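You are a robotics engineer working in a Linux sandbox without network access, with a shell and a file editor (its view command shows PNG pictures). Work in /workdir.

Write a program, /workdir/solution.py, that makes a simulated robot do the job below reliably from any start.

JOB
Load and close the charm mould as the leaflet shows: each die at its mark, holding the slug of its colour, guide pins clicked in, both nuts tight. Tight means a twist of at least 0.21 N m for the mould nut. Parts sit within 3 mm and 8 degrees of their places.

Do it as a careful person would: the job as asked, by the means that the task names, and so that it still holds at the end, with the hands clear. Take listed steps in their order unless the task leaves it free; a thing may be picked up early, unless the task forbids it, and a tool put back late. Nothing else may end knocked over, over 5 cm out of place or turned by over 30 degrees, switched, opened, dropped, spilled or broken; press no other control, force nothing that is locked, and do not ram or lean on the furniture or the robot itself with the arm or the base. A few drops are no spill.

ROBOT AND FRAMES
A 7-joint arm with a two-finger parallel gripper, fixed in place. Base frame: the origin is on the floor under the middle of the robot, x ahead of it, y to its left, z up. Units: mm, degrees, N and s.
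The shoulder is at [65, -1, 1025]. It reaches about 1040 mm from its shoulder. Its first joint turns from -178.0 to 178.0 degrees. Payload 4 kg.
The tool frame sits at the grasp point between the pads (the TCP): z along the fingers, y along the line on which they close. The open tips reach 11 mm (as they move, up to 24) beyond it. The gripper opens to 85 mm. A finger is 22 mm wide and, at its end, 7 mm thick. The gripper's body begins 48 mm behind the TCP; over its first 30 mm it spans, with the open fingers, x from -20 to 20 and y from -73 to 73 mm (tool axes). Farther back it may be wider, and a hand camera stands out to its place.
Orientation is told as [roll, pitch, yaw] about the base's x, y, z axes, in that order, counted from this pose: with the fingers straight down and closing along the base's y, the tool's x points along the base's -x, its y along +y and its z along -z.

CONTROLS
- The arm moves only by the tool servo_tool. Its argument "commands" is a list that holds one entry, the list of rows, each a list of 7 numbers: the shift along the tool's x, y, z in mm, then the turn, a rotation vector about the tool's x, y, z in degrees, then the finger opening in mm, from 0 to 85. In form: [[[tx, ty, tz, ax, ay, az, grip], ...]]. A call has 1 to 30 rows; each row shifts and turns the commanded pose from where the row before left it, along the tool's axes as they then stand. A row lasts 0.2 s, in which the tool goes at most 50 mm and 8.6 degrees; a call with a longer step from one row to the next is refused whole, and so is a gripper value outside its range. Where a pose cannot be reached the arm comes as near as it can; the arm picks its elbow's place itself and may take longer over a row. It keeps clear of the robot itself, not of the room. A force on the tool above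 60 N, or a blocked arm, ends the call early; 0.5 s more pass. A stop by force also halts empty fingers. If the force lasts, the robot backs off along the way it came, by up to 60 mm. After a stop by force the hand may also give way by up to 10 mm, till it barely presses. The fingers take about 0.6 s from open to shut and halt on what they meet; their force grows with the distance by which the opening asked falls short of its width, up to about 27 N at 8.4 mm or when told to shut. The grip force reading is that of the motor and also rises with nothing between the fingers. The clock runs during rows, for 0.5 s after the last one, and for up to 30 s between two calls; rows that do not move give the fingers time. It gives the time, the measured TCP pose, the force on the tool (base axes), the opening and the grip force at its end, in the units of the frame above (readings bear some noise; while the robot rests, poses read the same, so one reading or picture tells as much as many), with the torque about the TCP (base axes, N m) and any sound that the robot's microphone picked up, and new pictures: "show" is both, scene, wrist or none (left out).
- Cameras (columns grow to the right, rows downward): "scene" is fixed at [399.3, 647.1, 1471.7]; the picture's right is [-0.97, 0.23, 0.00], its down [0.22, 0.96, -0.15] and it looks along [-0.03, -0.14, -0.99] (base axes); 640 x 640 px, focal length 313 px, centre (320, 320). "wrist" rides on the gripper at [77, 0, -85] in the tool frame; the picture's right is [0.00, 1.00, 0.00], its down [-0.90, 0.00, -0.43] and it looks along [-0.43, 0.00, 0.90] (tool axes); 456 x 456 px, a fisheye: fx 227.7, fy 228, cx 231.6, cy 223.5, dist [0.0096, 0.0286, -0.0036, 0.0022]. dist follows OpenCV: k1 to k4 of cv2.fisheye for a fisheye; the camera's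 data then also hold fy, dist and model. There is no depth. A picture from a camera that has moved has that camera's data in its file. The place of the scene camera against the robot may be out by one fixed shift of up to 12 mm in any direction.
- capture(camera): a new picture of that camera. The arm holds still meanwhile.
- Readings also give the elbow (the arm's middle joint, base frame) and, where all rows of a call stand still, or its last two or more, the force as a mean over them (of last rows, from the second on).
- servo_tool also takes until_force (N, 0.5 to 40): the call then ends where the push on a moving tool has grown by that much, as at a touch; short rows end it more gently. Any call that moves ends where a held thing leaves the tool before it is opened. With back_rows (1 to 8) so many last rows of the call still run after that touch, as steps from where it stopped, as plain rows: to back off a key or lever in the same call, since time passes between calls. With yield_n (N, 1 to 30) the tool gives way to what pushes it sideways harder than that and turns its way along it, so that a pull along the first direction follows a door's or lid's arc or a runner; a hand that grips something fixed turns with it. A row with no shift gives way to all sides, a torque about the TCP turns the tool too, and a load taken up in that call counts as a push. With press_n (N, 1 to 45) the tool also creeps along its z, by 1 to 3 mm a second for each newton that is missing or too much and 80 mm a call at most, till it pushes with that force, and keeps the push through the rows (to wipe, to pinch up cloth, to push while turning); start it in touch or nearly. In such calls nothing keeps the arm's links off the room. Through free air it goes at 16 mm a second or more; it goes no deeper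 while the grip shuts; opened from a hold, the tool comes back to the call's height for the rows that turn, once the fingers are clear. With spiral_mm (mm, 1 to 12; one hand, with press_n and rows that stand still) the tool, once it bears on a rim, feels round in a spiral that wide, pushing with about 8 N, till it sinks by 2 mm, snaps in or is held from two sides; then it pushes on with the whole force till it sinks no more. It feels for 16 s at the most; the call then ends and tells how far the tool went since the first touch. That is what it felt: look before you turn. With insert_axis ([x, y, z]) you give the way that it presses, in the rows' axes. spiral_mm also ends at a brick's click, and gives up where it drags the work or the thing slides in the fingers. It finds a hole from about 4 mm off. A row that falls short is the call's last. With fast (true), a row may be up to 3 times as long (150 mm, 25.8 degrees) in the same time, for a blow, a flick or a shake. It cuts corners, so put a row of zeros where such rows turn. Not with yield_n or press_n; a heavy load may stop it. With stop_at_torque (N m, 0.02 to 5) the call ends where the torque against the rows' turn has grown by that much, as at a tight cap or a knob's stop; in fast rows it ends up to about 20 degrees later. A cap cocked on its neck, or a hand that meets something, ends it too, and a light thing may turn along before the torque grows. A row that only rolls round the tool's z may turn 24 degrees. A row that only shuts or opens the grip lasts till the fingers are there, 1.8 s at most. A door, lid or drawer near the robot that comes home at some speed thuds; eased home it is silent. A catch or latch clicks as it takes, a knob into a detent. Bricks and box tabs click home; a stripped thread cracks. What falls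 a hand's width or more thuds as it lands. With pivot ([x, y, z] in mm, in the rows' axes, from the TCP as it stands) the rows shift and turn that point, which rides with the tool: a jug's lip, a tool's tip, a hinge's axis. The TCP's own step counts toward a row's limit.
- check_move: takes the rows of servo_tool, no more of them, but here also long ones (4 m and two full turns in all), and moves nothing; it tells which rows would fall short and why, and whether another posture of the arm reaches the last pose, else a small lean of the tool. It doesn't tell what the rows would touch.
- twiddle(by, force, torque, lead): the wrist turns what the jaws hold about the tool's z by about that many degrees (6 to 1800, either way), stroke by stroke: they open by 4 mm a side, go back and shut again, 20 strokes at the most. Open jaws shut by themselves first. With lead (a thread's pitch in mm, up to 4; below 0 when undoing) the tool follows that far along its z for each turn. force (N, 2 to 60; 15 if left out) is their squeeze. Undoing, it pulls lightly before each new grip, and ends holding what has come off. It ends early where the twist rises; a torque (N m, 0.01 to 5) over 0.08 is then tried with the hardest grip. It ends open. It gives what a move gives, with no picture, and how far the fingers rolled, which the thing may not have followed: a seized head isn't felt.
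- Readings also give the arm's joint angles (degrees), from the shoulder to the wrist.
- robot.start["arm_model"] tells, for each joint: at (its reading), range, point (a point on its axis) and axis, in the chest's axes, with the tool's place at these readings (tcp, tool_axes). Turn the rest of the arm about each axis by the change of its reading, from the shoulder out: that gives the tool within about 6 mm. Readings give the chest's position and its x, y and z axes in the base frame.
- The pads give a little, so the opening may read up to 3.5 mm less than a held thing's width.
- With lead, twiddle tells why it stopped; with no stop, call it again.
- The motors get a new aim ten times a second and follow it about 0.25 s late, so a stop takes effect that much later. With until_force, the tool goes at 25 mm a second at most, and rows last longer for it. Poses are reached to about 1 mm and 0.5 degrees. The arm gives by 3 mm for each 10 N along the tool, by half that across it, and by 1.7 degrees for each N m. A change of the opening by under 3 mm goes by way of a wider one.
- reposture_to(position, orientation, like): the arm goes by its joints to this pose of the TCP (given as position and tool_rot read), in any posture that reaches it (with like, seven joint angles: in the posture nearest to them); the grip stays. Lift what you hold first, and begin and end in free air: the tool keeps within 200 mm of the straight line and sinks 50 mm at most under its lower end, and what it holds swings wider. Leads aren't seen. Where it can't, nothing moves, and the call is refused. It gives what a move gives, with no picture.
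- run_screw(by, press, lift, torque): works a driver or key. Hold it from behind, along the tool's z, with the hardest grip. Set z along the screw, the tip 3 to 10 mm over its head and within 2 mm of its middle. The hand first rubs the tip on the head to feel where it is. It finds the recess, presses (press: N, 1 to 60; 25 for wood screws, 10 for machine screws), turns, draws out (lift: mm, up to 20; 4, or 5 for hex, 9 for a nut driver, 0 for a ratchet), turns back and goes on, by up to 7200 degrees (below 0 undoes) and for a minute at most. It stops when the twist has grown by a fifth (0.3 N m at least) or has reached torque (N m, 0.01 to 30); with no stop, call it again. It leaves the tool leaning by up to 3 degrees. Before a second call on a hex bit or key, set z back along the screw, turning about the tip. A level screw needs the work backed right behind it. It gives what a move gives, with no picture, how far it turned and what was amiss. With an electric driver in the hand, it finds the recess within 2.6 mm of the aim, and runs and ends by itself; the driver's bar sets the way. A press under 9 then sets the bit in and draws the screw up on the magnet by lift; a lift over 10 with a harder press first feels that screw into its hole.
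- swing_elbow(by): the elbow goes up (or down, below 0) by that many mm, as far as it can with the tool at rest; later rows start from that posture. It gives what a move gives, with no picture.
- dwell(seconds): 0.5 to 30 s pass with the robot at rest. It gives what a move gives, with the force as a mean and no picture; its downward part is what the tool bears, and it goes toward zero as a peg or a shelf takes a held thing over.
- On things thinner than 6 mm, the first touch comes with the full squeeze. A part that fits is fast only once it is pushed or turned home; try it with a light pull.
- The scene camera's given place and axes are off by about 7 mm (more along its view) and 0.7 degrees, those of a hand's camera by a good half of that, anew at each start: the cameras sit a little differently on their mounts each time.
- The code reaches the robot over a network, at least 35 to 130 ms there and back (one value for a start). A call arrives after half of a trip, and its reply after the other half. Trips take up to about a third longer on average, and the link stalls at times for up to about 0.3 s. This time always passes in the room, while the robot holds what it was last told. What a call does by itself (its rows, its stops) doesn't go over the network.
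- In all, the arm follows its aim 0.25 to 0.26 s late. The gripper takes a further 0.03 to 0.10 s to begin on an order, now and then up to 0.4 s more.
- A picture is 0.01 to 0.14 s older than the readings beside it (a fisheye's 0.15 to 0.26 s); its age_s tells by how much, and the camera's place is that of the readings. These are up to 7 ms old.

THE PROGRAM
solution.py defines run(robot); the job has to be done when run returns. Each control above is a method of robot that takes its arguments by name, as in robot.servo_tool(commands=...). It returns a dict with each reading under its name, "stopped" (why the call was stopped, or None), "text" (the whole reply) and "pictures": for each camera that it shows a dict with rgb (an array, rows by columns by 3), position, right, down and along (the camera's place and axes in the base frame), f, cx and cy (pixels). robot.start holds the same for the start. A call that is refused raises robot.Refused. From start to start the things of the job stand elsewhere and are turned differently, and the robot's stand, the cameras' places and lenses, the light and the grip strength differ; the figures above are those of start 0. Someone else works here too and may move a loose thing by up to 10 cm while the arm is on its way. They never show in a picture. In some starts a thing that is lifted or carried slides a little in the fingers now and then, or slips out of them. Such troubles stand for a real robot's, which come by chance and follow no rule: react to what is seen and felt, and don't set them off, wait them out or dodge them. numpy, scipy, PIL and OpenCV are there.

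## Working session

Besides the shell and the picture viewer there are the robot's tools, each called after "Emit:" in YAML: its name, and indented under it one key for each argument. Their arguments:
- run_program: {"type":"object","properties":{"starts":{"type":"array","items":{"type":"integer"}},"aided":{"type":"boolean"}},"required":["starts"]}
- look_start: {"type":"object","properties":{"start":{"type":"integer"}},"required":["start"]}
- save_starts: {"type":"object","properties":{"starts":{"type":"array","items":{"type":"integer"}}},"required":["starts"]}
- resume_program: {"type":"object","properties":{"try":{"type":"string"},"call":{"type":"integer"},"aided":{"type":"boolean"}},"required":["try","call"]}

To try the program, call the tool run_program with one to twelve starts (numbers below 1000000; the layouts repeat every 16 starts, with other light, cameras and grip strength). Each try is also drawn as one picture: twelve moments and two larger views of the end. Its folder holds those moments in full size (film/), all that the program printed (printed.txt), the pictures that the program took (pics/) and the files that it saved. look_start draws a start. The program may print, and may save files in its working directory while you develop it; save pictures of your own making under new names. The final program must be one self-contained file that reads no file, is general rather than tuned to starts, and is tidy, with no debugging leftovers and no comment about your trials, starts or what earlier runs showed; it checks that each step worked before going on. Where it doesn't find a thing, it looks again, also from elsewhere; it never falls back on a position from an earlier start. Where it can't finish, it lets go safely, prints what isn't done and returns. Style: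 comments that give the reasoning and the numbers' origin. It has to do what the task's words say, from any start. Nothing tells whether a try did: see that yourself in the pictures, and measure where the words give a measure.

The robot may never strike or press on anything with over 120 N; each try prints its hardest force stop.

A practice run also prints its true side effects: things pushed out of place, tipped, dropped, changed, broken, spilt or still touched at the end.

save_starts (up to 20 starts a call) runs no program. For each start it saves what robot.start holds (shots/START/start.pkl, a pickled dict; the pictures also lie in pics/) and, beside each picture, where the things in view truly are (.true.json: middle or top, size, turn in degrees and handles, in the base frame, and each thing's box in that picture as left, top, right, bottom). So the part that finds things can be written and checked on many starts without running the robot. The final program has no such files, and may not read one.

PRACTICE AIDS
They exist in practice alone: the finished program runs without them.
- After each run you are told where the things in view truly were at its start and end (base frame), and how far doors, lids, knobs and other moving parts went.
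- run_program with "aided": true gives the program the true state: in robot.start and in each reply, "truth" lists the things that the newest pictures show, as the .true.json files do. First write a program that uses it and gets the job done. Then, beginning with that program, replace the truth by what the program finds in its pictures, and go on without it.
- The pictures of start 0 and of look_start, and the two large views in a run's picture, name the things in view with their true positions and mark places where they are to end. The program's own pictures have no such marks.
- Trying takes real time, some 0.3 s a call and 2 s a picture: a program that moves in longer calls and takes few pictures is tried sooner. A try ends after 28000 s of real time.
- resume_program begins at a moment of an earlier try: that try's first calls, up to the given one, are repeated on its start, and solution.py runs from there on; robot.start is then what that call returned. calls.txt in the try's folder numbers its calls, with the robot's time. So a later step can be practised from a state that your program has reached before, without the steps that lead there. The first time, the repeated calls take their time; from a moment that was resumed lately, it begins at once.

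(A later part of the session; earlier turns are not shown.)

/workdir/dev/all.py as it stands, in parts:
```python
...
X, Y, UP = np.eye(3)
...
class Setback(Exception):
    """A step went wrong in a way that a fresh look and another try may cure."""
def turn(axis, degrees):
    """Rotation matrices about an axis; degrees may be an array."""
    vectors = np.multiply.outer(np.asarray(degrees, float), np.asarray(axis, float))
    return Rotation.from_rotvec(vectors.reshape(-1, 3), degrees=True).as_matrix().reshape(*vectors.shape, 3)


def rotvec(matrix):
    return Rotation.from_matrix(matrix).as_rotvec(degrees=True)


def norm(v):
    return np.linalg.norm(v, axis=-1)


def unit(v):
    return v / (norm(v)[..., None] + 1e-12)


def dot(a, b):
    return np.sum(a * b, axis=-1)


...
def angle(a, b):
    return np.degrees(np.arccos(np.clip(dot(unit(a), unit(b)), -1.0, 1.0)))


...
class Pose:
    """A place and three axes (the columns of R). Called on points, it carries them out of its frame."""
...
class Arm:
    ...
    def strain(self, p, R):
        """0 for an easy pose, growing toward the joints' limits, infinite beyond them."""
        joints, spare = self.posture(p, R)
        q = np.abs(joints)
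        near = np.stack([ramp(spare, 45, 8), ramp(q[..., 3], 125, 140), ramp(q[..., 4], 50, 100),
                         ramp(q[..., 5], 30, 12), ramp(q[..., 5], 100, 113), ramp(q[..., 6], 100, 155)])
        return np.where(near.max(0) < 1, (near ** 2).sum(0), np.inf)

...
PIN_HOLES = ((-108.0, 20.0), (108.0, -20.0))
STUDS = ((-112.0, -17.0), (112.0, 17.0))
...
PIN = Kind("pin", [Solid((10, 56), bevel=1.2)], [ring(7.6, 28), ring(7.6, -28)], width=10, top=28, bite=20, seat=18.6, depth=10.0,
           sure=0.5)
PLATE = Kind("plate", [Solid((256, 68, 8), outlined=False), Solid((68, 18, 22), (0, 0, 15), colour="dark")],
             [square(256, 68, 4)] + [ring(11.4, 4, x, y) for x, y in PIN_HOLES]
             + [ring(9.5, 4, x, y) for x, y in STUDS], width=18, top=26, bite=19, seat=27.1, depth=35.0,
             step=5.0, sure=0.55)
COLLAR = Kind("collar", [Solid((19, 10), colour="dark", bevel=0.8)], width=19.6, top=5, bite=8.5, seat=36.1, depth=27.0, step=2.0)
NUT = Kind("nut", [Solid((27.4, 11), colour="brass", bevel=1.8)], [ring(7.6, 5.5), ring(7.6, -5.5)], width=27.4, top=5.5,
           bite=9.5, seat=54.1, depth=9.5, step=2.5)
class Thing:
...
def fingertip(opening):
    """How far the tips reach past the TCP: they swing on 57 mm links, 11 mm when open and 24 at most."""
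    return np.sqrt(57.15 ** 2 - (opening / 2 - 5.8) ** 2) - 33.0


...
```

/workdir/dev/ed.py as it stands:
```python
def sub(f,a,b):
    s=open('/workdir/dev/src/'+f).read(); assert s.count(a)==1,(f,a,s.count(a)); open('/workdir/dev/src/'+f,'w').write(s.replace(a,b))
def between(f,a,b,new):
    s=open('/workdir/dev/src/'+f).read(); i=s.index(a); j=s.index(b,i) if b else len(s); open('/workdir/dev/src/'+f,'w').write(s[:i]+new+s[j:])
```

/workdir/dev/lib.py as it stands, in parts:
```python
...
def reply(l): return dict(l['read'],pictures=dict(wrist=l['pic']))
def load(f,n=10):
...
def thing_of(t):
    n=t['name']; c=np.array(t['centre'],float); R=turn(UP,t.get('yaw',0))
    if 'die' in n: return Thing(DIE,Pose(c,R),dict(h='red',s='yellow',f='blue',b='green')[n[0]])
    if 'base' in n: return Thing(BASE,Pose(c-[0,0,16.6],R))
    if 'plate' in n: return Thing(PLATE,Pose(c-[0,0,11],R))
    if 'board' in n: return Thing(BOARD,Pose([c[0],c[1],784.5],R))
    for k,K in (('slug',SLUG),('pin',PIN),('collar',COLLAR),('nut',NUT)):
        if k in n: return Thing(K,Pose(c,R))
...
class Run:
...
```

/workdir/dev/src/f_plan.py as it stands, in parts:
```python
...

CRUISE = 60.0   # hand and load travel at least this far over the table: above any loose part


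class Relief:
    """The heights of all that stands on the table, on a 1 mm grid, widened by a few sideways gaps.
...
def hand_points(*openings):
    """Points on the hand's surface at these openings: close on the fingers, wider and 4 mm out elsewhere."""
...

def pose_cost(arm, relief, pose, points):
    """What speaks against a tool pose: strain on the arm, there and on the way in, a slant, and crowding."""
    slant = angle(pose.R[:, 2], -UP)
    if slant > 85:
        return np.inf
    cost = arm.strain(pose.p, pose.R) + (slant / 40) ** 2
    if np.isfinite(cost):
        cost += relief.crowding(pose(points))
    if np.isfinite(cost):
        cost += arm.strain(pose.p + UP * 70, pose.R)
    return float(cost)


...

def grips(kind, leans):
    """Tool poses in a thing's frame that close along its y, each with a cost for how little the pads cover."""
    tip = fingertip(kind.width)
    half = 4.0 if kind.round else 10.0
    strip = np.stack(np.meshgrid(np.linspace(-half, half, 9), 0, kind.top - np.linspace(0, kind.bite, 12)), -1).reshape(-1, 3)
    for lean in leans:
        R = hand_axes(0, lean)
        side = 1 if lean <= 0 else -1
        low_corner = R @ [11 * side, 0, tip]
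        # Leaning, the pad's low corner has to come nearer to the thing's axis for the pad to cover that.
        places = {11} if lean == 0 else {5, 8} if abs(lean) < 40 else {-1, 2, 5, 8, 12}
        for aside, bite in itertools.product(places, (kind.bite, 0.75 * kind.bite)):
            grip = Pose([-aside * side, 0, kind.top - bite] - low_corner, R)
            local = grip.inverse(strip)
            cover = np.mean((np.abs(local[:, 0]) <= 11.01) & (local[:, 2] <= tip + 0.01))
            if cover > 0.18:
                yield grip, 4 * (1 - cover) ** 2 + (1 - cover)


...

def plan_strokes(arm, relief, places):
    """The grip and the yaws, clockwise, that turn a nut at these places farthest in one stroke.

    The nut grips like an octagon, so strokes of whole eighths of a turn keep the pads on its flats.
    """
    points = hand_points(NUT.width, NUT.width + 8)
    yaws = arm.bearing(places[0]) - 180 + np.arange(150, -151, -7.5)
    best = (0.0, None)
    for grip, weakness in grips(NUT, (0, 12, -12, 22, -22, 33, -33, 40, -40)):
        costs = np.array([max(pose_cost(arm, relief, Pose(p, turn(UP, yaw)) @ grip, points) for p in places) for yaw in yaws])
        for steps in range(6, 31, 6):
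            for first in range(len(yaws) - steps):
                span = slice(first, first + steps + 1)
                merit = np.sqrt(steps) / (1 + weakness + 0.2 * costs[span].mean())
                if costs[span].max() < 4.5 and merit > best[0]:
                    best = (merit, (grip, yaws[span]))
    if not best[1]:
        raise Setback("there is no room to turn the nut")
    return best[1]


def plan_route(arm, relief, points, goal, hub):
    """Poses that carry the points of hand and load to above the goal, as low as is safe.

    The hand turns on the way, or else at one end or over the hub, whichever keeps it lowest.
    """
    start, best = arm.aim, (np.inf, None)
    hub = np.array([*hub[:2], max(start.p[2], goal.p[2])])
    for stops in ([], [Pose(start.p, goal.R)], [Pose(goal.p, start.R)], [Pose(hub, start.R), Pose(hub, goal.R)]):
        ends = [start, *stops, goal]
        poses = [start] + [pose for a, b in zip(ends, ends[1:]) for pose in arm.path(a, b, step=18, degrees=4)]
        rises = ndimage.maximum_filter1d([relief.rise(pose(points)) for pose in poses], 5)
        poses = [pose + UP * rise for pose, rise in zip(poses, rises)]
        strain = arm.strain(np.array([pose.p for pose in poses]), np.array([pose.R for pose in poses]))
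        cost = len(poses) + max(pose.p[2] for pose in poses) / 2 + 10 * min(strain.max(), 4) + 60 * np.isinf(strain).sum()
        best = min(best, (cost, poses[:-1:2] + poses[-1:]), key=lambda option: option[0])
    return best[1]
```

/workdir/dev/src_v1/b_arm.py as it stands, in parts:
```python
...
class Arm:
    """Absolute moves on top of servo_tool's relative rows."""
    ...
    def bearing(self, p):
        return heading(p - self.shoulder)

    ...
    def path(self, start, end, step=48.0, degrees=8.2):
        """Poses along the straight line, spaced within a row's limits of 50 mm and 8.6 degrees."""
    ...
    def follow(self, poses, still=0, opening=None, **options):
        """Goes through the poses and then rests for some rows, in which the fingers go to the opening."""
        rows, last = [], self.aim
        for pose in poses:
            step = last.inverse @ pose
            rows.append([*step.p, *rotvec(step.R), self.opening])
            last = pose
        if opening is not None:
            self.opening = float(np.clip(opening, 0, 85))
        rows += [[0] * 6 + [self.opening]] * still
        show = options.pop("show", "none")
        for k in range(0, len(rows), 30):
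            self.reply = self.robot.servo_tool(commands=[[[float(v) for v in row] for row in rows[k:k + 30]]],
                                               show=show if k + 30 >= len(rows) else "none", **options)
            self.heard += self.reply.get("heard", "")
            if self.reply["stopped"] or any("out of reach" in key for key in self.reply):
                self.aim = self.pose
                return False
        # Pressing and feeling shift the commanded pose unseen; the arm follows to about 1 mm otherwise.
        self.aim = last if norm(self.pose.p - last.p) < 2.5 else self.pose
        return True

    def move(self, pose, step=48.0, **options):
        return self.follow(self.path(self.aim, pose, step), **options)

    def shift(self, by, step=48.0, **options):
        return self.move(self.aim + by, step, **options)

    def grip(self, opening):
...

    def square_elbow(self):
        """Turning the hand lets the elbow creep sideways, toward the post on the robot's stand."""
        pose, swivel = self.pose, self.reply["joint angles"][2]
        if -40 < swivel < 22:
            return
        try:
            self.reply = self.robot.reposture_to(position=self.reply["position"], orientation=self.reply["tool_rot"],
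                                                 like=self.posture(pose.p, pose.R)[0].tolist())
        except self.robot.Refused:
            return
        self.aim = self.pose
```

```bash
cd /workdir/dev; ls /workdir/runs/014_start72; python - <<'E'
from lib import *
r=Run('014_start72')
i=r.pics[-1]
for t in r.log[i]['reply']['truth']: print({k:v for k,v in t.items() if k!='box'})
E
cat /workdir/runs/014_start72/printed.txt | head -30; python dg.py 014_start72 470 520 T | cut -c1-200
```

```text
calls.txt
dbg.txt
film
film.png
log.pkl
pics
printed.txt
solution.py
{'name': 'mould base', 'centre': [236.0, 507.0, 822.0], 'size': [260.0, 96.0, 84.0], 'yaw': 42.0, 'tilt': 0, 'foot_top_z': [780.0, 863.0]}
{'name': 'heart die', 'centre': [183.0, 459.0, 807.0], 'size': [32.0, 32.0, 23.0], 'yaw': 132.0, 'tilt': 0, 'foot_top_z': [796.0, 819.0]}
{'name': 'plastic slug', 'centre': [184.0, 458.0, 821.0], 'size': [21.0, 20.0, 15.0], 'yaw': 80.0, 'tilt': 0, 'foot_top_z': [814.0, 829.0]}
{'name': 'star die', 'centre': [218.0, 492.0, 807.0], 'size': [32.0, 32.0, 23.0], 'yaw': 42.0, 'tilt': 0, 'foot_top_z': [796.0, 819.0]}
{'name': 'plastic slug', 'centre': [218.0, 492.0, 821.0], 'size': [21.0, 20.0, 15.0], 'yaw': 100.0, 'tilt': 0, 'foot_top_z': [814.0, 829.0]}
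{'name': 'flower die', 'centre': [254.0, 523.0, 807.0], 'size': [32.0, 32.0, 23.0], 'yaw': 42.0, 'tilt': 0, 'foot_top_z': [796.0, 819.0]}
{'name': 'plastic slug', 'centre': [255.0, 523.0, 821.0], 'size': [21.0, 20.0, 15.0], 'yaw': -42.0, 'tilt': 0, 'foot_top_z': [814.0, 829.0]}
{'name': 'butterfly die', 'centre': [290.0, 555.0, 807.0], 'size': [32.0, 32.0, 23.0], 'yaw': -48.0, 'tilt': 0, 'foot_top_z': [796.0, 819.0]}
{'name': 'plastic slug', 'centre': [290.0, 556.0, 821.0], 'size': [21.0, 20.0, 15.0], 'yaw': -41.0, 'tilt': 0, 'foot_top_z': [814.0, 829.0]}
{'name': 'pressure plate', 'centre': [236.0, 507.0, 844.0], 'size': [256.0, 68.0, 30.0], 'yaw': 42.0, 'tilt': 0, 'foot_top_z': [828.0, 859.0]}
{'name': 'steel collar', 'centre': [164.0, 420.0, 842.0], 'size': [20.0, 20.0, 10.0], 'yaw': -115.0, 'tilt': 0, 'foot_top_z': [837.0, 847.0]}
{'name': 'steel collar', 'centre': [308.0, 595.0, 841.0], 'size': [20.0, 20.0, 10.0], 'yaw': 49.0, 'tilt': 0, 'foot_top_z': [836.0, 846.0]}
{'name': 'guide pin', 'centre': [330.0, 564.0, 824.0], 'size': [10.0, 10.0, 56.0], 'yaw': -47.0, 'tilt': 0, 'foot_top_z': [796.0, 852.0]}
{'name': 'mould nut', 'centre': [164.0, 420.0, 852.0], 'size': [28.0, 28.0, 11.0], 'yaw': -107.0, 'tilt': 0, 'foot_top_z': [847.0, 858.0]}
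{'name': 'guide pin', 'centre': [142.0, 450.0, 824.0], 'size': [10.0, 10.0, 56.0], 'yaw': -48.0, 'tilt': 0, 'foot_top_z': [796.0, 852.0]}
{'name': 'mould nut', 'centre': [308.0, 595.0, 852.0], 'size': [28.0, 28.0, 11.0], 'yaw': -100.0, 'tilt': 0, 'foot_top_z': [846.0, 857.0]}
survey bad [] 14 True
Setback: the plate slipped out.
limit 0.42 True 
limit 0.6 True 
limit 1.0 False 
 [470] 993.4 15 {sat0.6} [303.0,607.8,873.5] [-0.3,11.9,-34.4] F [-2.0,0.0,0.2] T [-0.1,0.1,0.25] w 26.4 {STOP6 the torque grew by the} 
 [471] 994.4 1 [303.7,607.3,873.5] [-0.2,11.9,-34.9] F [-0.37,0.2,-0.08] T [0.02,0.01,0.02] w 34.9 
 [472] 995.9 5 [306.6,606.1,873.9] [-0.1,12.0,0.2] F [0.0,-0.5,-0.2] T [-0.01,-0.03,0.03] w 34.9 
 [473] 996.9 2 [307.0,605.3,905.4] [-0.1,12.0,0.0] F [0.3,0.5,0.8] T [-0.02,-0.02,0.06] w 34.9 
< screw cpu 0.06 tight True
 [474] 997.7 1 [307.0,605.0,904.3] [-0.2,12.0,0.0] F [-0.13,-0.32,-0.02] T [-0.05,0.0,-0.03] w 34.9 
 [475] 998.6 2 [305.4,605.7,887.1] [0.0,12.0,0.5] F [0.5,-0.4,-1.0] T [0.01,0.01,0.0] w 34.9 
 [476] 999.7 1 {uf5} [305.2,606.2,871.5] [-0.1,12.0,0.5] F [0.3,-0.1,-0.7] T [-0.06,0.0,-0.03] w 34.9 
 [477] 1000.7 1 [305.1,605.3,871.5] [-0.2,12.0,0.5] F [-0.47,-1.54,0.36] T [0.02,-0.07,0.05] w 27.7 
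 [478] 1005.2 18 {sat1.0} [315.2,612.0,877.4] [-0.3,13.9,-135.3] F [11.0,10.2,1.8] T [0.22,-0.26,0.07] w 0.0 
 [479] 1006.6 1 [315.0,611.5,877.4] [-0.3,14.1,-135.5] F [0.23,1.27,-0.03] T [-0.03,0.04,-0.02] w 36.0 
 [480] 1010.8 18 [295.7,599.8,867.5] [-1.7,13.4,0.8] F [-3.2,-5.8,2.4] T [-0.05,0.06,-0.11] w 36.6 
 [481] 1011.7 2 [297.6,602.2,897.6] [-1.4,13.2,0.6] F [-0.1,0.5,0.0] T [-0.03,0.01,0.02] w 35.9 
< screw cpu 0.06 tight False
 [482] 1012.7 1 [298.2,602.2,904.6] [-1.4,13.2,0.6] F [0.9,-0.2,-0.4] T [0.0,0.0,-0.04] w 35.9 
 [483] 1014.5 6 [316.3,513.4,981.7] [-0.3,-0.2,0.2] F [-0.13,-0.08,0.25] T [0.01,0.02,0.0] w 6.3 PIC
END die[-72,0,2]t0 slu[-71,-2,16]t0 die[-23,1,2]t0 slu[-23,1,16]t0 die[24,0,2]t0 slu[25,-1,16]t0 die[72,0,2]t0 slu[73,0,16]t0 pla[0,0,39]t0 col[-112,-16,37]t0 col[112,17,36]t0 pin[108,-21,19]t0 nut[-1
```

```bash
cd /workdir/dev; cp -r src src_v2; cat ed.py; python - <<'E'
from ed import *
sub('src/b_arm.py','''        rows, last = [], self.aim
        for pose in poses:
            step = last.inverse @ pose
            rows.append([*step.p, *rotvec(step.R), self.opening])
            last = pose
''','''        poses = [self.aim, *poses]
        steps = [a.inverse @ b for a, b in zip(poses, poses[1:])]
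        rows = [[*step.p, *rotvec(step.R), self.opening] for step in steps]
''')
between('src/b_arm.py','''            if self.reply["stopped"] or any(''','''    def move(self''','''            if self.reply["stopped"] or any("out of reach" in key for key in self.reply):
                self.aim = self.pose
                if "row's line" in str(self.reply["stopped"]):
                    # Touches are made on straight moves, and leave the commanded pose on that line.
                    way = unit(poses[-1].p - poses[0].p)
                    self.aim = poses[0] + way * dot(self.pose.p - poses[0].p, way)
                return False
        # The arm follows to about 1 mm and gives by 0.3 mm a newton; a larger miss means that the count is off.
        lost = norm(self.pose.p - poses[-1].p) > 3 + 0.3 * norm(self.reply["contact_force"])
        self.aim = self.pose if lost else poses[-1]
        return True

''')
E
sed -n 72,100p src/b_arm.py; for s in 66 69 72; do python dg.py 014_start$s | tail -12 | cut -c1-300; done
```

```text
def sub(f,a,b):
    s=open('/workdir/dev/src/'+f).read(); assert s.count(a)==1,(f,a,s.count(a)); open('/workdir/dev/src/'+f,'w').write(s.replace(a,b))
def between(f,a,b,new):
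    s=open('/workdir/dev/src/'+f).read(); i=s.index(a); j=s.index(b,i) if b else len(s); open('/workdir/dev/src/'+f,'w').write(s[:i]+new+s[j:])
                return [Pose(start.p + s * (end.p - start.p), R) for s, R in zip(share[1:], axes[1:])]

    def follow(self, poses, still=0, opening=None, **options):
        """Goes through the poses and then rests for some rows, in which the fingers go to the opening."""
        rows, last = [], self.aim
        for pose in poses:
            step = last.inverse @ pose
            rows.append([*step.p, *rotvec(step.R), self.opening])
            last = pose
        if opening is not None:
            self.opening = float(np.clip(opening, 0, 85))
        rows += [[0] * 6 + [self.opening]] * still
        show = options.pop("show", "none")
        for k in range(0, len(rows), 30):
            self.reply = self.robot.servo_tool(commands=[[[float(v) for v in row] for row in rows[k:k + 30]]],
                                               show=show if k + 30 >= len(rows) else "none", **options)
            self.heard += self.reply.get("heard", "")
            if self.reply["stopped"] or any("out of reach" in key for key in self.reply):
                self.aim = self.pose
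                return False
        # Pressing and feeling shift the commanded pose unseen; the arm follows to about 1 mm otherwise.
        self.aim = last if norm(self.pose.p - last.p) < 2.5 else self.pose
        return True

    def move(self, pose, step=48.0, **options):
        return self.follow(self.path(self.aim, pose, step), **options)

    def shift(self, by, step=48.0, **options):
        return self.move(self.aim + by, step, **options)
 fetch nut @229 lean 0 short -0.7 off 0.4 -0.0 0.2
 reach_nut nut @242 lean 12 225.0 tight False play 3.32 tight False play 1.12 tight False play -0.58
 reach_nut nut @346 lean 40 89.99999999999999 tight True play 5.68 SETBACK the arm was stopped: stopped in row 12: the held thing left the tool; the commanded pose is now the measured one 
 stock [285.98 793.32 789.67] 0 @427 15
 reach_nut nut @444 lean 40 89.99999999999999 tight False play 3.78 tight False play 3.88 tight False play 3.78 
 stock [267.13 789.46 789.67] 1 @663 15
 reach_nut nut @692 lean 40 89.99999999999999 tight False play 3.38 tight False play 3.48 tight False play 3.48 
 stock [269.91 787.8 789.67] 2 @869 15
 reach_nut nut @899 lean 40 89.99999999999999 tight False play 3.48 SETBACK the arm was stopped: stopped in row 12: the held thing left the tool; the commanded pose is now the measured one 
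 stock [287.82 788.73 789.67] 3 @966 15
 reach_nut nut @995 lean 40 89.99999999999999 tight False play 3.38 SETBACK the arm was stopped: stopped in row 9: the held thing left the tool; the commanded pose is now the measured one 
END die[-71, -1, 2]t0 slu[-71, -1, 16]t0 die[-23, -1, 2]t0 slu[-23, 0, 16]t0 die[23, 0, 2]t0 slu[23, -1, 16]t0 die[72, 0, 2]t0 slu[71, -1, 16]t0 pla[0, 0, 40]t1 col[-112, -18, 40]t1 col[112, 18, 36]t1 pin[-108, 19, 19]t0 nut[-112, -18, 50]t0 pin[108, -20, 19]t0 nut[112, 18, 47]t1
 stock [350.26 469.69 789.96] 0 @314 15
 fetch nut @330 lean 22 short 0.1 off 1.4 -1.0 0.3
 fetch nut @345 lean 0 short -0.4 off 0.3 -0.1 0.3
 reach_nut nut @358 lean 12 225.0 tight False play 0.62 tight False play 0.42
 reach_nut nut @427 lean 40 90.0 tight False play 4.18 SETBACK the jaws did not close on the nut 
 stock [187.34 783.09 789.96] 0 @545 
 stock [374.65 308.72 789.96] 1 @563 15
 reach_nut nut @587 lean 40 90.0 tight True play 0.38
 reach_nut nut @626 lean 40 90.0 tight True
 reach_nut nut @642 lean 12 225.0 tight True
 reach_nut nut @656 lean 40 90.0 tight True 
END die[-71, 0, 2]t0 slu[-71, 0, 16]t0 die[-24, -1, 2]t0 slu[-23, -1, 16]t180 die[24, -1, 2]t0 slu[24, -2, 16]t0 die[72, -1, 2]t0 slu[73, -1, 16]t0 pla[1, -1, 39]t0 col[-111, -16, 37]t0 col[113, 17, 37]t0 pin[-107, 21, 20]t1 nut[-111, -16, 47]t0 pin[108, -21, 19]t0 nut[113, 17, 47]t0
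 fetch plate @187 lean 0 short -0.0 off 0.7 -0.5 0.3
 fetch collar @200 lean 0 short 0.0 off 0.1 1.5 0.1
 fetch collar @213 lean 12 short 0.3 off 0.7 1.1 0.2
 fetch nut @227 lean 0 short 0.2 off 0.6 0.8 0.6
 fetch nut @239 lean 15 short -0.0 off 0.3 1.2 0.2
 reach_nut nut @254 lean 12 225.0 tight False play 0.72 tight False play 0.52
 reach_nut nut @323 lean 12 225.0 tight False play 1.42 tight False play 0.52
 reach_nut nut @399 lean 12 225.0 tight True
 reach_nut nut @414 lean 12 225.0 tight True
 reach_nut nut @428 lean 12 225.0 tight True 
 reach_nut nut @443 lean 12 225.0 tight True tight True tight False
END die[-72, 0, 2]t0 slu[-71, -2, 16]t0 die[-23, 1, 2]t0 slu[-23, 1, 16]t0 die[24, 0, 2]t0 slu[25, -1, 16]t0 die[72, 0, 2]t0 slu[73, 0, 16]t0 pla[0, 0, 39]t0 col[-112, -16, 37]t0 col[112, 17, 36]t0 pin[108, -21, 19]t0 nut[-112, -16, 47]t0 pin[-108, 21, 19]t0 nut[112, 17, 47]t0Traceback (most recent call last):
  File "<stdin>", line 2, in <module>
  File "/workdir/dev/ed.py", line 2, in sub
    s=open('/workdir/dev/src/'+f).read(); assert s.count(a)==1,(f,a,s.count(a)); open('/workdir/dev/src/'+f,'w').write(s.replace(a,b))
      ~~~~^^^^^^^^^^^^^^^^^^^^^^^
FileNotFoundError: [Errno 2] No such file or directory: '/workdir/dev/src/src/b_arm.py'
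```

```bash
cd /workdir/dev; grep -n -A14 "^> play" /workdir/runs/014_start66/dbg.txt | head -48 | sed -e "s/'stopped in row \([0-9]*\)': [^}]*/STOP\1/" -e "s/ j3 [^ ]*//" -e "s/  */ /g" | cut -c1-190
```

```text
466:> play nut call 283
467- [283] 662.8 servo 1 [138.0, 606.0, 904.9] [1.1, 11.7, -7.4] F [0.07, 0.23, -0.02] T [-0.01, -0.02, -0.01] w 0.0 
468- [284] 663.8 servo 2 [129.5, 603.6, 899.4] [-0.2, 11.9, -7.2] F [0.7, 0.1, 1.5] T [-0.02, 0.01, 0.01] w 0.0 
469- [285] 664.9 servo 2 [129.9, 604.7, 898.5] [-0.2, 11.9, -7.2] F [1.3, 0.3, -0.5] T [0.02, 0.01, -0.02] w 0.0 
470- [286] 666.5 servo 5 {'until_force': 3} [129.8, 603.9, 888.2] [-0.2, 11.9, -7.2] F [-0.1, -0.5, 0.6] T [-0.01, 0.01, 0.01] w 0.0 {STOP5} 
471- [287] 667.3 servo 1 [130.2, 605.7, 901.4] [-0.2, 11.9, -7.2] F [-0.7, 0.0, -0.1] T [-0.02, -0.01, 0.01] w 0.0 
472- [288] 668.4 servo 1 [130.2, 605.5, 902.1] [-0.2, 11.9, -7.2] F [-0.05, -0.27, 0.14] T [0.01, -0.01, -0.03] w 13.9 
473- [289] 669.4 servo 2 [131.3, 605.5, 894.7] [-0.2, 11.9, -7.2] F [0.8, 1.2, -0.1] T [-0.03, 0.06, 0.0] w 13.9 
474- [290] 670.4 servo 2 [131.0, 604.5, 894.9] [-0.2, 11.9, -7.2] F [0.0, -0.4, -0.1] T [-0.01, 0.02, -0.01] w 13.9 
475- [291] 672.1 servo 5 {'until_force': 3} [131.0, 604.4, 885.8] [-0.2, 11.9, -7.2] F [0.1, -0.8, -0.2] T [-0.01, -0.02, 0.01] w 13.9 {STOP5} 
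476- [292] 672.9 servo 1 [129.1, 603.7, 896.3] [0.2, 12.2, -7.1] F [1.0, 0.2, -0.2] T [0.03, 0.04, 0.02] w 13.9 
477-< play cpu 0.05 play 3.32
478-> screw nut 899.6249095445004 call 293
479- [293] 673.9 servo 1 [129.0, 603.5, 896.1] [0.2, 12.1, -7.1] F [0.22, -0.06, 0.1] T [-0.01, -0.04, -0.01] w 36.0 
480- [294] 675.0 servo 2 [135.0, 603.5, 890.4] [0.2, 12.2, -7.1] F [-0.6, 0.0, 0.0] T [0.02, 0.03, -0.01] w 36.0 
--
500:> play nut call 313
501- [313] 741.2 servo 1 [137.8, 602.1, 905.3] [-0.1, 11.4, -7.9] F [0.01, -0.02, 0.24] T [-0.01, -0.02, -0.02] w 0.0 
502- [314] 742.2 servo 2 [129.0, 605.4, 897.6] [0.0, 12.2, -7.1] F [0.0, 0.1, 1.4] T [0.0, -0.01, 0.01] w 0.0 
503- [315] 743.3 servo 2 [131.0, 603.9, 899.3] [0.0, 12.2, -7.1] F [0.1, 0.0, -0.9] T [-0.03, 0.02, 0.01] w 0.0 
504- [316] 745.1 servo 5 {'until_force': 3} [132.6, 603.2, 888.4] [0.0, 12.2, -7.1] F [-0.1, 0.4, 1.4] T [-0.02, -0.03, 0.0] w 0.0 {STOP5} 
505- [317] 746.0 servo 1 [128.8, 603.2, 900.0] [0.0, 11.8, -7.1] F [-1.0, -0.5, -0.7] T [0.02, -0.02, 0.02] w 0.0 
506- [318] 747.0 servo 1 [128.3, 603.5, 900.8] [0.1, 11.7, -7.1] F [0.08, 0.0, 0.02] T [-0.04, 0.02, 0.0] w 14.0 
507- [319] 748.0 servo 2 [127.7, 603.5, 892.7] [0.1, 11.7, -7.1] F [-0.2, -0.4, -0.3] T [-0.02, -0.03, -0.02] w 14.0 
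508- [320] 749.0 servo 2 [129.0, 604.3, 894.9] [0.1, 11.7, -7.1] F [-0.2, -0.2, 0.0] T [0.04, -0.01, -0.01] w 14.0 
509- [321] 750.9 servo 5 {'until_force': 3} [130.0, 605.7, 883.8] [0.1, 11.7, -7.1] F [0.1, -0.6, 2.2] T [-0.04, 0.05, -0.02] w 14.0 {STOP5} 
510- [322] 751.7 servo 1 [129.9, 602.3, 898.4] [0.2, 12.2, -7.1] F [-0.6, -0.5, -0.2] T [0.01, -0.01, -0.07] w 14.0 
511-< play cpu 0.06 play 1.12
512-> screw nut 266.02490954452 call 323
513- [323] 752.8 servo 1 [129.8, 602.4, 897.6] [0.2, 12.2, -7.0] F [0.07, -0.16, -0.19] T [0.02, 0.01, 0.01] w 36.0 
514- [324] 753.8 servo 2 [135.7, 602.3, 888.9] [0.2, 12.2, -7.1] F [0.0, 0.2, -0.2] T [0.04, -0.02, -0.02] w 36.0 
--
527:> play nut call 336
528- [336] 779.6 servo 1 [132.3, 605.0, 903.8] [0.1, 12.3, -7.1] F [0.48, 0.15, 0.28] T [0.0, 0.01, 0.01] w 0.0 
529- [337] 780.6 servo 2 [129.5, 604.1, 897.0] [-0.5, 11.9, -7.3] F [-0.1, -0.7, -0.1] T [0.01, -0.01, 0.04] w 0.0 
530- [338] 781.6 servo 2 [130.4, 603.3, 897.8] [-0.4, 11.9, -7.2] F [-0.2, 0.3, -0.6] T [0.01, 0.0, 0.0] w 0.0 
531- [339] 783.3 servo 5 {'until_force': 3} [131.5, 603.2, 889.0] [-0.5, 11.9, -7.2] F [0.7, 0.3, 0.8] T [-0.03, -0.02, 0.0] w 0.0 {STOP5} 
532- [340] 784.1 servo 1 [130.3, 604.8, 902.3] [0.0, 11.8, -7.1] F [0.2, 0.2, 0.4] T [0.0, 0.02, 0.01] w 0.0 
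533- [341] 785.1 servo 1 [130.2, 604.9, 902.3] [0.1, 11.8, -7.1] F [-0.19, 0.21, -0.2] T [0.0, -0.01, -0.01] w 13.9 
534- [342] 786.1 servo 2 [130.2, 605.5, 895.3] [0.1, 11.8, -7.1] F [-0.1, 0.2, -0.7] T [-0.01, 0.01, 0.0] w 13.9 
535- [343] 787.2 servo 2 [129.7, 604.7, 894.6] [0.1, 11.8, -7.1] F [-0.2, -0.5, -0.4] T [-0.03, -0.01, -0.03] w 13.9 
536- [344] 789.0 servo 5 {'until_force': 3} [130.9, 604.2, 882.7] [0.0, 11.8, -7.1] F [0.7, 0.0, 0.4] T [-0.02, -0.01, 0.0] w 13.9 {STOP5} 
537- [345] 789.9 servo 1 [129.0, 602.2, 897.9] [0.3, 12.2, -7.1] F [0.3, -0.9, -0.4] T [0.01, -0.03, 0.01] w 13.9 
538-< play cpu 0.05 play -0.58
539-> reach_nut nut call 346
540- [346] 794.2 servo 1 [129.5, 602.2, 904.6] [0.3, 12.2, -7.1] F [0.0, 0.0, 0.1] T [-0.01, 0.04, -0.02] w 13.9 
541- [347] 796.9 repos [129.3, 602.2, 904.9] [0.1, 12.3, -7.1] F [-0.1, -0.4, -0.9] T [0.0, -0.01, -0.01] w 13.9 
--
```

```bash
cd /workdir/dev; python dg.py 014_start66 242 285 T | cut -c1-170
```

```text
 [242] 522.4 15 [134.1,603.3,906.2] [0.1,12.1,-7.4] F [0.22,-0.06,-0.17] T [0.0,0.02,0.04] w 35.6 PIC
 base 0.82 [ 0.11 -0. 0. ] err[-0.2 0.3 0.2] tilt 0/0 yaw0.1
< reach_nut cpu 10.37 lean 12 225.0
 [243] 523.4 1 [134.1,603.3,906.2] [0.1,12.1,-7.4] F [0.26,0.11,-0.16] T [-0.01,-0.03,-0.05] w 35.6 
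 [244] 524.4 2 [134.8,603.2,895.3] [0.1,12.1,-7.4] F [-0.8,0.7,0.2] T [0.03,-0.01,0.0] w 35.6 
 [245] 525.6 1 {uf5} [132.3,604.0,882.3] [0.1,12.1,-7.4] F [0.5,0.1,-0.3] T [-0.01,-0.01,-0.03] w 35.6 
 [246] 526.6 1 [132.2,603.5,882.6] [0.0,12.1,-7.4] F [0.01,-0.82,0.35] T [-0.02,0.0,-0.01] w 26.1 
 [247] 533.2 30 {sat0.3} [137.8,600.4,881.4] [0.0,12.4,127.7] F [2.0,-3.3,1.4] T [-0.01,-0.1,0.01] w 26.1 
 [248] 534.7 1 [137.8,600.3,881.4] [0.0,12.4,127.6] F [0.43,-0.07,-0.1] T [0.02,-0.01,0.01] w 35.3 
 [249] 541.3 30 [131.1,606.8,879.1] [0.3,12.3,-7.1] F [-0.9,0.0,-0.3] T [-0.01,-0.03,-0.05] w 35.3 
 [250] 542.3 1 [130.4,604.0,878.8] [0.0,12.2,-7.2] F [-0.44,-4.73,1.27] T [-0.07,-0.01,-0.06] w 27.5 
 [251] 549.0 30 {sat0.3} [136.1,601.0,878.9] [0.1,12.4,128.0] F [2.3,-4.7,-2.5] T [-0.13,-0.08,-0.01] w 26.1 
 [252] 550.4 1 [136.1,601.0,879.0] [0.1,12.4,128.1] F [-0.1,0.11,0.01] T [-0.01,0.02,0.03] w 35.4 
 [253] 557.0 30 [131.2,608.1,881.5] [0.9,12.3,-7.3] F [-0.1,0.0,-0.2] T [0.0,0.04,0.0] w 35.4 
 [254] 558.1 1 [130.8,605.4,881.2] [0.4,12.3,-7.4] F [-0.35,-4.85,1.28] T [-0.16,0.02,-0.01] w 25.9 
 [255] 564.7 30 {sat0.3} [134.2,603.8,880.4] [-0.1,12.1,127.7] F [-0.6,-1.9,-0.7] T [-0.13,0.05,0.02] w 25.9 
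 [256] 565.7 1 [134.3,605.0,880.4] [-0.1,12.1,127.7] F [-0.05,-0.72,-0.03] T [-0.03,0.01,-0.03] w 35.2 
 [257] 572.4 30 [132.9,603.4,878.7] [0.2,12.0,-6.9] F [0.2,0.1,-0.1] T [0.01,-0.02,0.05] w 35.2 
 [258] 573.4 1 [133.2,605.1,878.6] [0.4,12.0,-7.0] F [0.57,2.33,-0.36] T [0.08,0.0,-0.02] w 26.0 
 [259] 580.0 30 {sat0.3} [133.0,604.6,878.0] [-0.5,11.6,127.9] F [-0.7,5.5,0.3] T [0.11,0.04,0.0] w 26.0 
 [260] 581.5 1 [133.0,604.6,878.2] [-0.5,11.6,127.7] F [0.0,-0.12,-0.32] T [0.01,0.01,0.02] w 35.4 
 [261] 588.1 30 [134.2,601.3,879.6] [-0.3,12.0,-7.3] F [0.4,-0.1,0.2] T [-0.01,-0.05,0.01] w 35.4 
 [262] 589.1 1 [134.6,604.3,880.1] [0.1,12.0,-7.3] F [0.84,3.83,-0.44] T [0.07,0.0,0.0] w 25.9 
 [263] 595.8 30 {sat0.3} [132.5,605.2,879.3] [0.0,11.7,128.1] F [0.0,9.2,0.6] T [0.23,-0.1,0.04] w 25.9 
 [264] 597.2 1 [132.5,605.3,879.3] [0.0,11.7,128.1] F [-0.07,-0.29,0.07] T [-0.01,0.02,-0.03] w 35.1 
 [265] 603.8 30 [133.9,600.2,876.0] [-0.6,11.8,-7.5] F [1.0,2.1,0.6] T [0.06,-0.03,-0.01] w 35.8 
 [266] 605.0 1 [135.2,603.8,876.4] [0.1,11.8,-7.5] F [2.37,8.54,0.07] T [0.18,-0.05,0.02] w 26.2 
 [267] 611.7 30 {sat0.3} [133.1,603.3,875.7] [0.2,11.9,128.3] F [2.7,10.9,-0.3] T [0.24,-0.11,0.07] w 26.2 
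 [268] 613.2 1 [133.0,603.3,875.6] [0.2,11.9,128.3] F [0.27,0.35,-0.06] T [0.01,-0.02,-0.03] w 35.3 
 [269] 619.8 30 [131.9,602.0,876.5] [-0.6,12.2,-7.3] F [0.1,-0.2,-0.4] T [-0.01,0.0,-0.01] w 35.3 
 [270] 621.0 1 [131.8,602.5,876.2] [-0.5,12.2,-7.4] F [0.3,1.12,-0.19] T [0.06,0.01,0.03] w 26.2 
 [271] 627.6 30 {sat0.3} [135.3,600.1,875.1] [0.4,12.6,127.4] F [3.0,-7.8,1.4] T [-0.22,-0.07,0.03] w 26.2 
 [272] 629.1 1 [135.3,600.1,875.2] [0.4,12.6,127.3] F [-0.09,-0.24,-0.04] T [-0.03,-0.03,0.0] w 35.4 
 [273] 635.7 30 [130.2,607.5,875.1] [0.1,12.4,-6.7] F [-1.0,-3.3,-0.2] T [-0.09,0.01,-0.03] w 36.1 
 [274] 636.7 1 [129.9,602.7,875.8] [-0.4,12.4,-6.5] F [-2.47,-11.07,2.55] T [-0.23,0.02,-0.02] w 26.1 
 [275] 643.4 30 {sat0.3} [132.1,603.7,874.5] [0.4,12.5,127.8] F [-4.8,-13.0,0.8] T [-0.3,0.04,0.09] w 26.1 
 [276] 644.8 1 [132.0,603.7,874.5] [0.4,12.5,127.9] F [-0.01,-0.21,0.01] T [-0.02,-0.02,0.01] w 35.1 
 [277] 651.4 30 [136.7,610.5,877.4] [1.5,12.0,-7.3] F [-0.6,-2.0,0.2] T [-0.05,0.08,-0.04] w 35.5 
 [278] 652.5 1 [136.7,606.3,877.2] [0.9,12.0,-7.3] F [-1.08,-7.97,1.92] T [-0.15,0.02,0.03] w 26.0 
 [279] 655.9 14 {sat0.3} [127.8,603.1,875.5] [-0.1,11.8,-107.9] F [-7.0,-12.3,3.2] T [-0.23,0.23,0.05] w 26.0 
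 [280] 657.3 1 [127.8,603.2,875.5] [-0.1,11.8,-107.9] F [-0.33,-0.43,-0.07] T [-0.03,-0.01,-0.03] w 35.2 
 [281] 660.8 14 [138.0,607.1,873.6] [1.1,11.8,-7.3] F [0.3,-0.2,-0.1] T [-0.01,0.01,-0.02] w 35.2 
 [282] 661.8 2 [137.2,606.0,904.8] [1.1,11.8,-7.4] F [0.0,-0.5,-1.2] T [-0.02,0.02,-0.04] w 35.2 
< screw cpu 0.58 tight False
 [283] 662.8 1 [138.0,606.0,904.9] [1.1,11.7,-7.4] F [0.07,0.23,-0.02] T [-0.01,-0.02,-0.01] w 0.0 
 [284] 663.8 2 [129.5,603.6,899.4] [-0.2,11.9,-7.2] F [0.7,0.1,1.5] T [-0.02,0.01,0.01] w 0.0 
 [285] 664.9 2 [129.9,604.7,898.5] [-0.2,11.9,-7.2] F [1.3,0.3,-0.5] T [0.02,0.01,-0.02] w 0.0 
```

```bash
cd /workdir/dev; python - <<'E'
from ed import *
sub('b_arm.py','''        rows, last = [], self.aim
        for pose in poses:
            step = last.inverse @ pose
            rows.append([*step.p, *rotvec(step.R), self.opening])
            last = pose
''','''        poses = [self.aim, *poses]
        steps = [a.inverse @ b for a, b in zip(poses, poses[1:])]
        rows = [[*step.p, *rotvec(step.R), self.opening] for step in steps]
''')
between('b_arm.py','''            if self.reply["stopped"] or any(''','''    def move(self''','''            if self.reply["stopped"] or any("out of reach" in key for key in self.reply):
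                self.aim = self.pose
                if "row's line" in str(self.reply["stopped"]):
                    # Touches are made on straight moves, and leave the commanded pose on that line.
                    way = unit(poses[-1].p - poses[0].p)
                    self.aim = poses[0] + way * dot(self.pose.p - poses[0].p, way)
                return False
        # Sticking joints cost up to 3 mm and a load 0.3 mm a newton; a larger miss means that the count is off.
        lost = norm(self.pose.p - poses[-1].p) > 5 + 0.3 * norm(self.reply["contact_force"])
        self.aim = self.pose if lost else poses[-1]
        return True

''')
sub('b_arm.py','''    def square_elbow(self):''','''    def twist(self, point):
        """The torque that resists a clockwise turn about the upright through the point."""
        return self.reply["ft_torque"][2] + np.cross(self.pose.p - point, self.reply["contact_force"])[2] / 1000

    def square_elbow(self):''')

sub('f_plan.py','def grips(kind, leans):','def grips(kind, leans, bites=(1.0, 0.75)):')
sub('f_plan.py','''        for aside, bite in itertools.product(places, (kind.bite, 0.75 * kind.bite)):
            grip = Pose([-aside * side, 0, kind.top - bite] - low_corner, R)''','''        for aside, bite in itertools.product(places, bites):
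            grip = Pose([-aside * side, 0, kind.top - bite * kind.bite] - low_corner, R)''')
between('f_plan.py','def plan_strokes','def plan_route','''def plan_strokes(arm, relief, places):
    """The grip and the yaws, clockwise, that turn a nut at these places best.

    The nut grips like an octagon, so strokes of whole eighths of a turn keep the pads on its flats.
    On its stud it stands over the narrower collar, so the tips may reach below it.
    """
    points = hand_points(NUT.width, NUT.width + NUT_ROOM)
    yaws = arm.bearing(places[0]) - 180 + np.arange(150, -151, -7.5)
    best = (0.0, None)
    for grip, weakness in grips(NUT, (0, 12, -12, 22, -22, 30, -30, 37, -37, 44, -44), bites=(1.0, 0.75, 1.3)):
        # An upright hand turns by its last joint alone, which is faster and keeps it better centred.
        ease = (2.0 if grip.R[2, 2] < -0.999 else -grip.R[2, 2]) / (1 + weakness)
        if ease * np.sqrt(30) <= best[0]:
            continue
        costs = np.array([max(pose_cost(arm, relief, Pose(p, turn(UP, yaw)) @ grip, points) for p in places) for yaw in yaws])
        for steps in range(6, 31, 6):
            for first in range(len(yaws) - steps):
                span = slice(first, first + steps + 1)
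                merit = ease * np.sqrt(steps) / (1 + 0.2 * costs[span].mean())
                if costs[span].max() < 4.5 and merit > best[0]:
                    best = (merit, (grip, yaws[span]))
    if not best[1]:
        raise Setback("there is no room to turn the nut")
    return best[1]


''')
sub('f_plan.py','''CRUISE = 60.0   # hand and load travel at least this far over the table: above any loose part
''','''CRUISE = 60.0     # hand and load travel at least this far over the table: above any loose part
NUT_ROOM = 10.0   # opened by this much, the fingers pass midway between a nut and the guide pin beside it
''')
E
cat > g9.py <<'E'
# stroke plans for all layouts
from lib import *
import re
B={}
for f in sorted(glob.glob('/workdir/shots/*/start.pkl'),key=lambda f:int(f.split('/')[-2])):
    n=int(f.split('/')[-2])
    if n%16 in B: continue
    B[n%16]=f
class R: pass
for n in sorted(B):
    if len(sys.argv)>1 and str(n) not in sys.argv: continue
    st=pickle.load(open(B[n],'rb')); r=R(); r.start=st; arm=Arm(r)
    import json
    T=json.load(open(glob.glob(os.path.dirname(B[n])+'/pics/*scene.true.json')[0])); T=T['things'] if isinstance(T,dict) else T
    base=thing_of([t for t in T if t['name']=='mould base'][0])
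    th=[base]+[Thing(PIN,base.pose@Pose((x,y,PIN.seat))) for x,y in PIN_HOLES]+[Thing(PLATE,base.pose@Pose((0,0,PLATE.seat)))]+[Thing(COLLAR,base.pose@Pose((x,y,COLLAR.seat))) for x,y in STUDS]
    rel=Relief(th,780.); o=[]
    for x,y in STUDS:
        pl=[base.pose([x,y,z]) for z in (54.1,46)]; t=time.time()
        try:
            g,ys=plan_strokes(arm,rel,pl); tipc=g([11*np.sign(-g.R[2,0]+1e-6),0,fingertip(27.4)])
            o.append(f'r{norm((pl[0]-arm.shoulder)[:2]):.0f} lean{angle(g.R[:,2],-UP)*np.sign(g.R[2,0]):.0f} span{np.ptp(ys):.0f} low{tipc.round(1)} {time.time()-t:.0f}s')
        except Setback as e: o.append(str(e))
    print(n,' | '.join(o),flush=True)
E
python g9.py
```

```text
0 r790 lean22 span45 low[ 5.   0.  -6.9] 5s | r570 lean0 span225 low[-11.   0.  -4.] 0s
1 r530 lean0 span225 low[-11.   0.  -4.] 0s | r740 lean30 span135 low[ 5.   0.  -6.9] 4s
2 r812 lean30 span45 low[ 5.   0.  -6.9] 4s | r608 lean0 span225 low[-11.   0.  -4.] 0s
3 r635 lean0 span225 low[-11.   0.  -4.] 0s | r671 lean0 span225 low[-11.   0.  -4.] 0s
4 r669 lean0 span225 low[-11.   0.  -4.] 0s | r510 lean0 span225 low[-11.   0.  -4.] 0s
5 r789 lean30 span90 low[ 5.  0. -4.] 3s | r608 lean0 span225 low[-11.   0.  -4.] 0s
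6 r593 lean0 span225 low[-11.   0.  -4.] 0s | r736 lean22 span90 low[ 5.   0.  -6.9] 4s
7 r800 lean30 span90 low[ 5.   0.  -6.9] 3s | r585 lean0 span225 low[-11.   0.  -4.] 0s
8 r440 lean0 span225 low[-11.   0.  -4.] 0s | r654 lean0 span225 low[-11.   0.  -4.] 0s
9 r806 lean30 span45 low[ 5.   0.  -6.9] 4s | r634 lean0 span225 low[-11.   0.  -4.] 0s
10 r500 lean0 span225 low[-11.   0.  -4.] 0s | r668 lean0 span225 low[-11.   0.  -4.] 0s
11 r596 lean0 span225 low[-11.   0.  -4.] 0s | r444 lean0 span225 low[-11.   0.  -4.] 0s
12 r527 lean0 span225 low[-11.   0.  -4.] 0s | r729 lean22 span135 low[ 5.   0.  -6.9] 3s
13 r790 lean30 span90 low[ 5.  0. -4.] 3s | r575 lean0 span225 low[-11.   0.  -4.] 0s
14 r642 lean0 span225 low[-11.   0.  -4.] 0s | r427 lean0 span225 low[-11.   0.  -4.] 0s
15 r717 lean12 span90 low[ 5.  0. -4.] 4s | r499 lean0 span225 low[-11.   0.  -4.] 0s
```

```bash
cd /workdir/dev; python - <<'E'
from ed import *
sub('f_plan.py','def pose_cost(arm, relief, pose, points):','def pose_cost(arm, relief, pose, points, lift=70):')
sub('f_plan.py','arm.strain(pose.p + UP * 70, pose.R)','arm.strain(pose.p + UP * lift, pose.R)')
sub('f_plan.py','''@ grip, points) for p in places) for yaw in yaws])''','''@ grip, points, lift=15) for p in places)
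                          for yaw in yaws])''')
sub('f_plan.py','''merit = ease * np.sqrt(steps) / (1 + 0.2 * costs[span].mean())''','''merit = ease * steps ** 0.7 / (1 + 0.2 * costs[span].mean())''')
sub('f_plan.py','''if ease * np.sqrt(30) <= best[0]:''','''if ease * 30 ** 0.7 <= best[0]:''')
E
python g9.py 0 1 2 5 6 7 9 12 13 15
```

```text
0 r790 lean30 span90 low[ 5.  0. -4.] 4s | r570 lean0 span225 low[-11.   0.  -4.] 0s
1 r530 lean0 span225 low[-11.   0.  -4.] 0s | r740 lean22 span135 low[ 5.  0. -4.] 4s
2 r812 lean30 span90 low[ 5.  0. -4.] 4s | r608 lean0 span225 low[-11.   0.  -4.] 0s
5 r789 lean22 span90 low[ 5.   0.  -6.9] 4s | r608 lean0 span225 low[-11.   0.  -4.] 0s
6 r593 lean0 span225 low[-11.   0.  -4.] 0s | r736 lean22 span135 low[ 5.  0. -4.] 5s
7 r800 lean30 span90 low[ 5.   0.  -6.9] 6s | r585 lean0 span225 low[-11.   0.  -4.] 0s
9 r806 lean30 span90 low[ 5.  0. -4.] 6s | r634 lean0 span225 low[-11.   0.  -4.] 0s
12 r527 lean0 span225 low[-11.   0.  -4.] 0s | r729 lean12 span135 low[ 8.   0.  -6.8] 3s
13 r790 lean30 span90 low[ 5.  0. -4.] 6s | r575 lean0 span225 low[-11.   0.  -4.] 0s
15 r717 lean12 span135 low[ 5.  0. -4.] 3s | r499 lean0 span225 low[-11.   0.  -4.] 0s
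```

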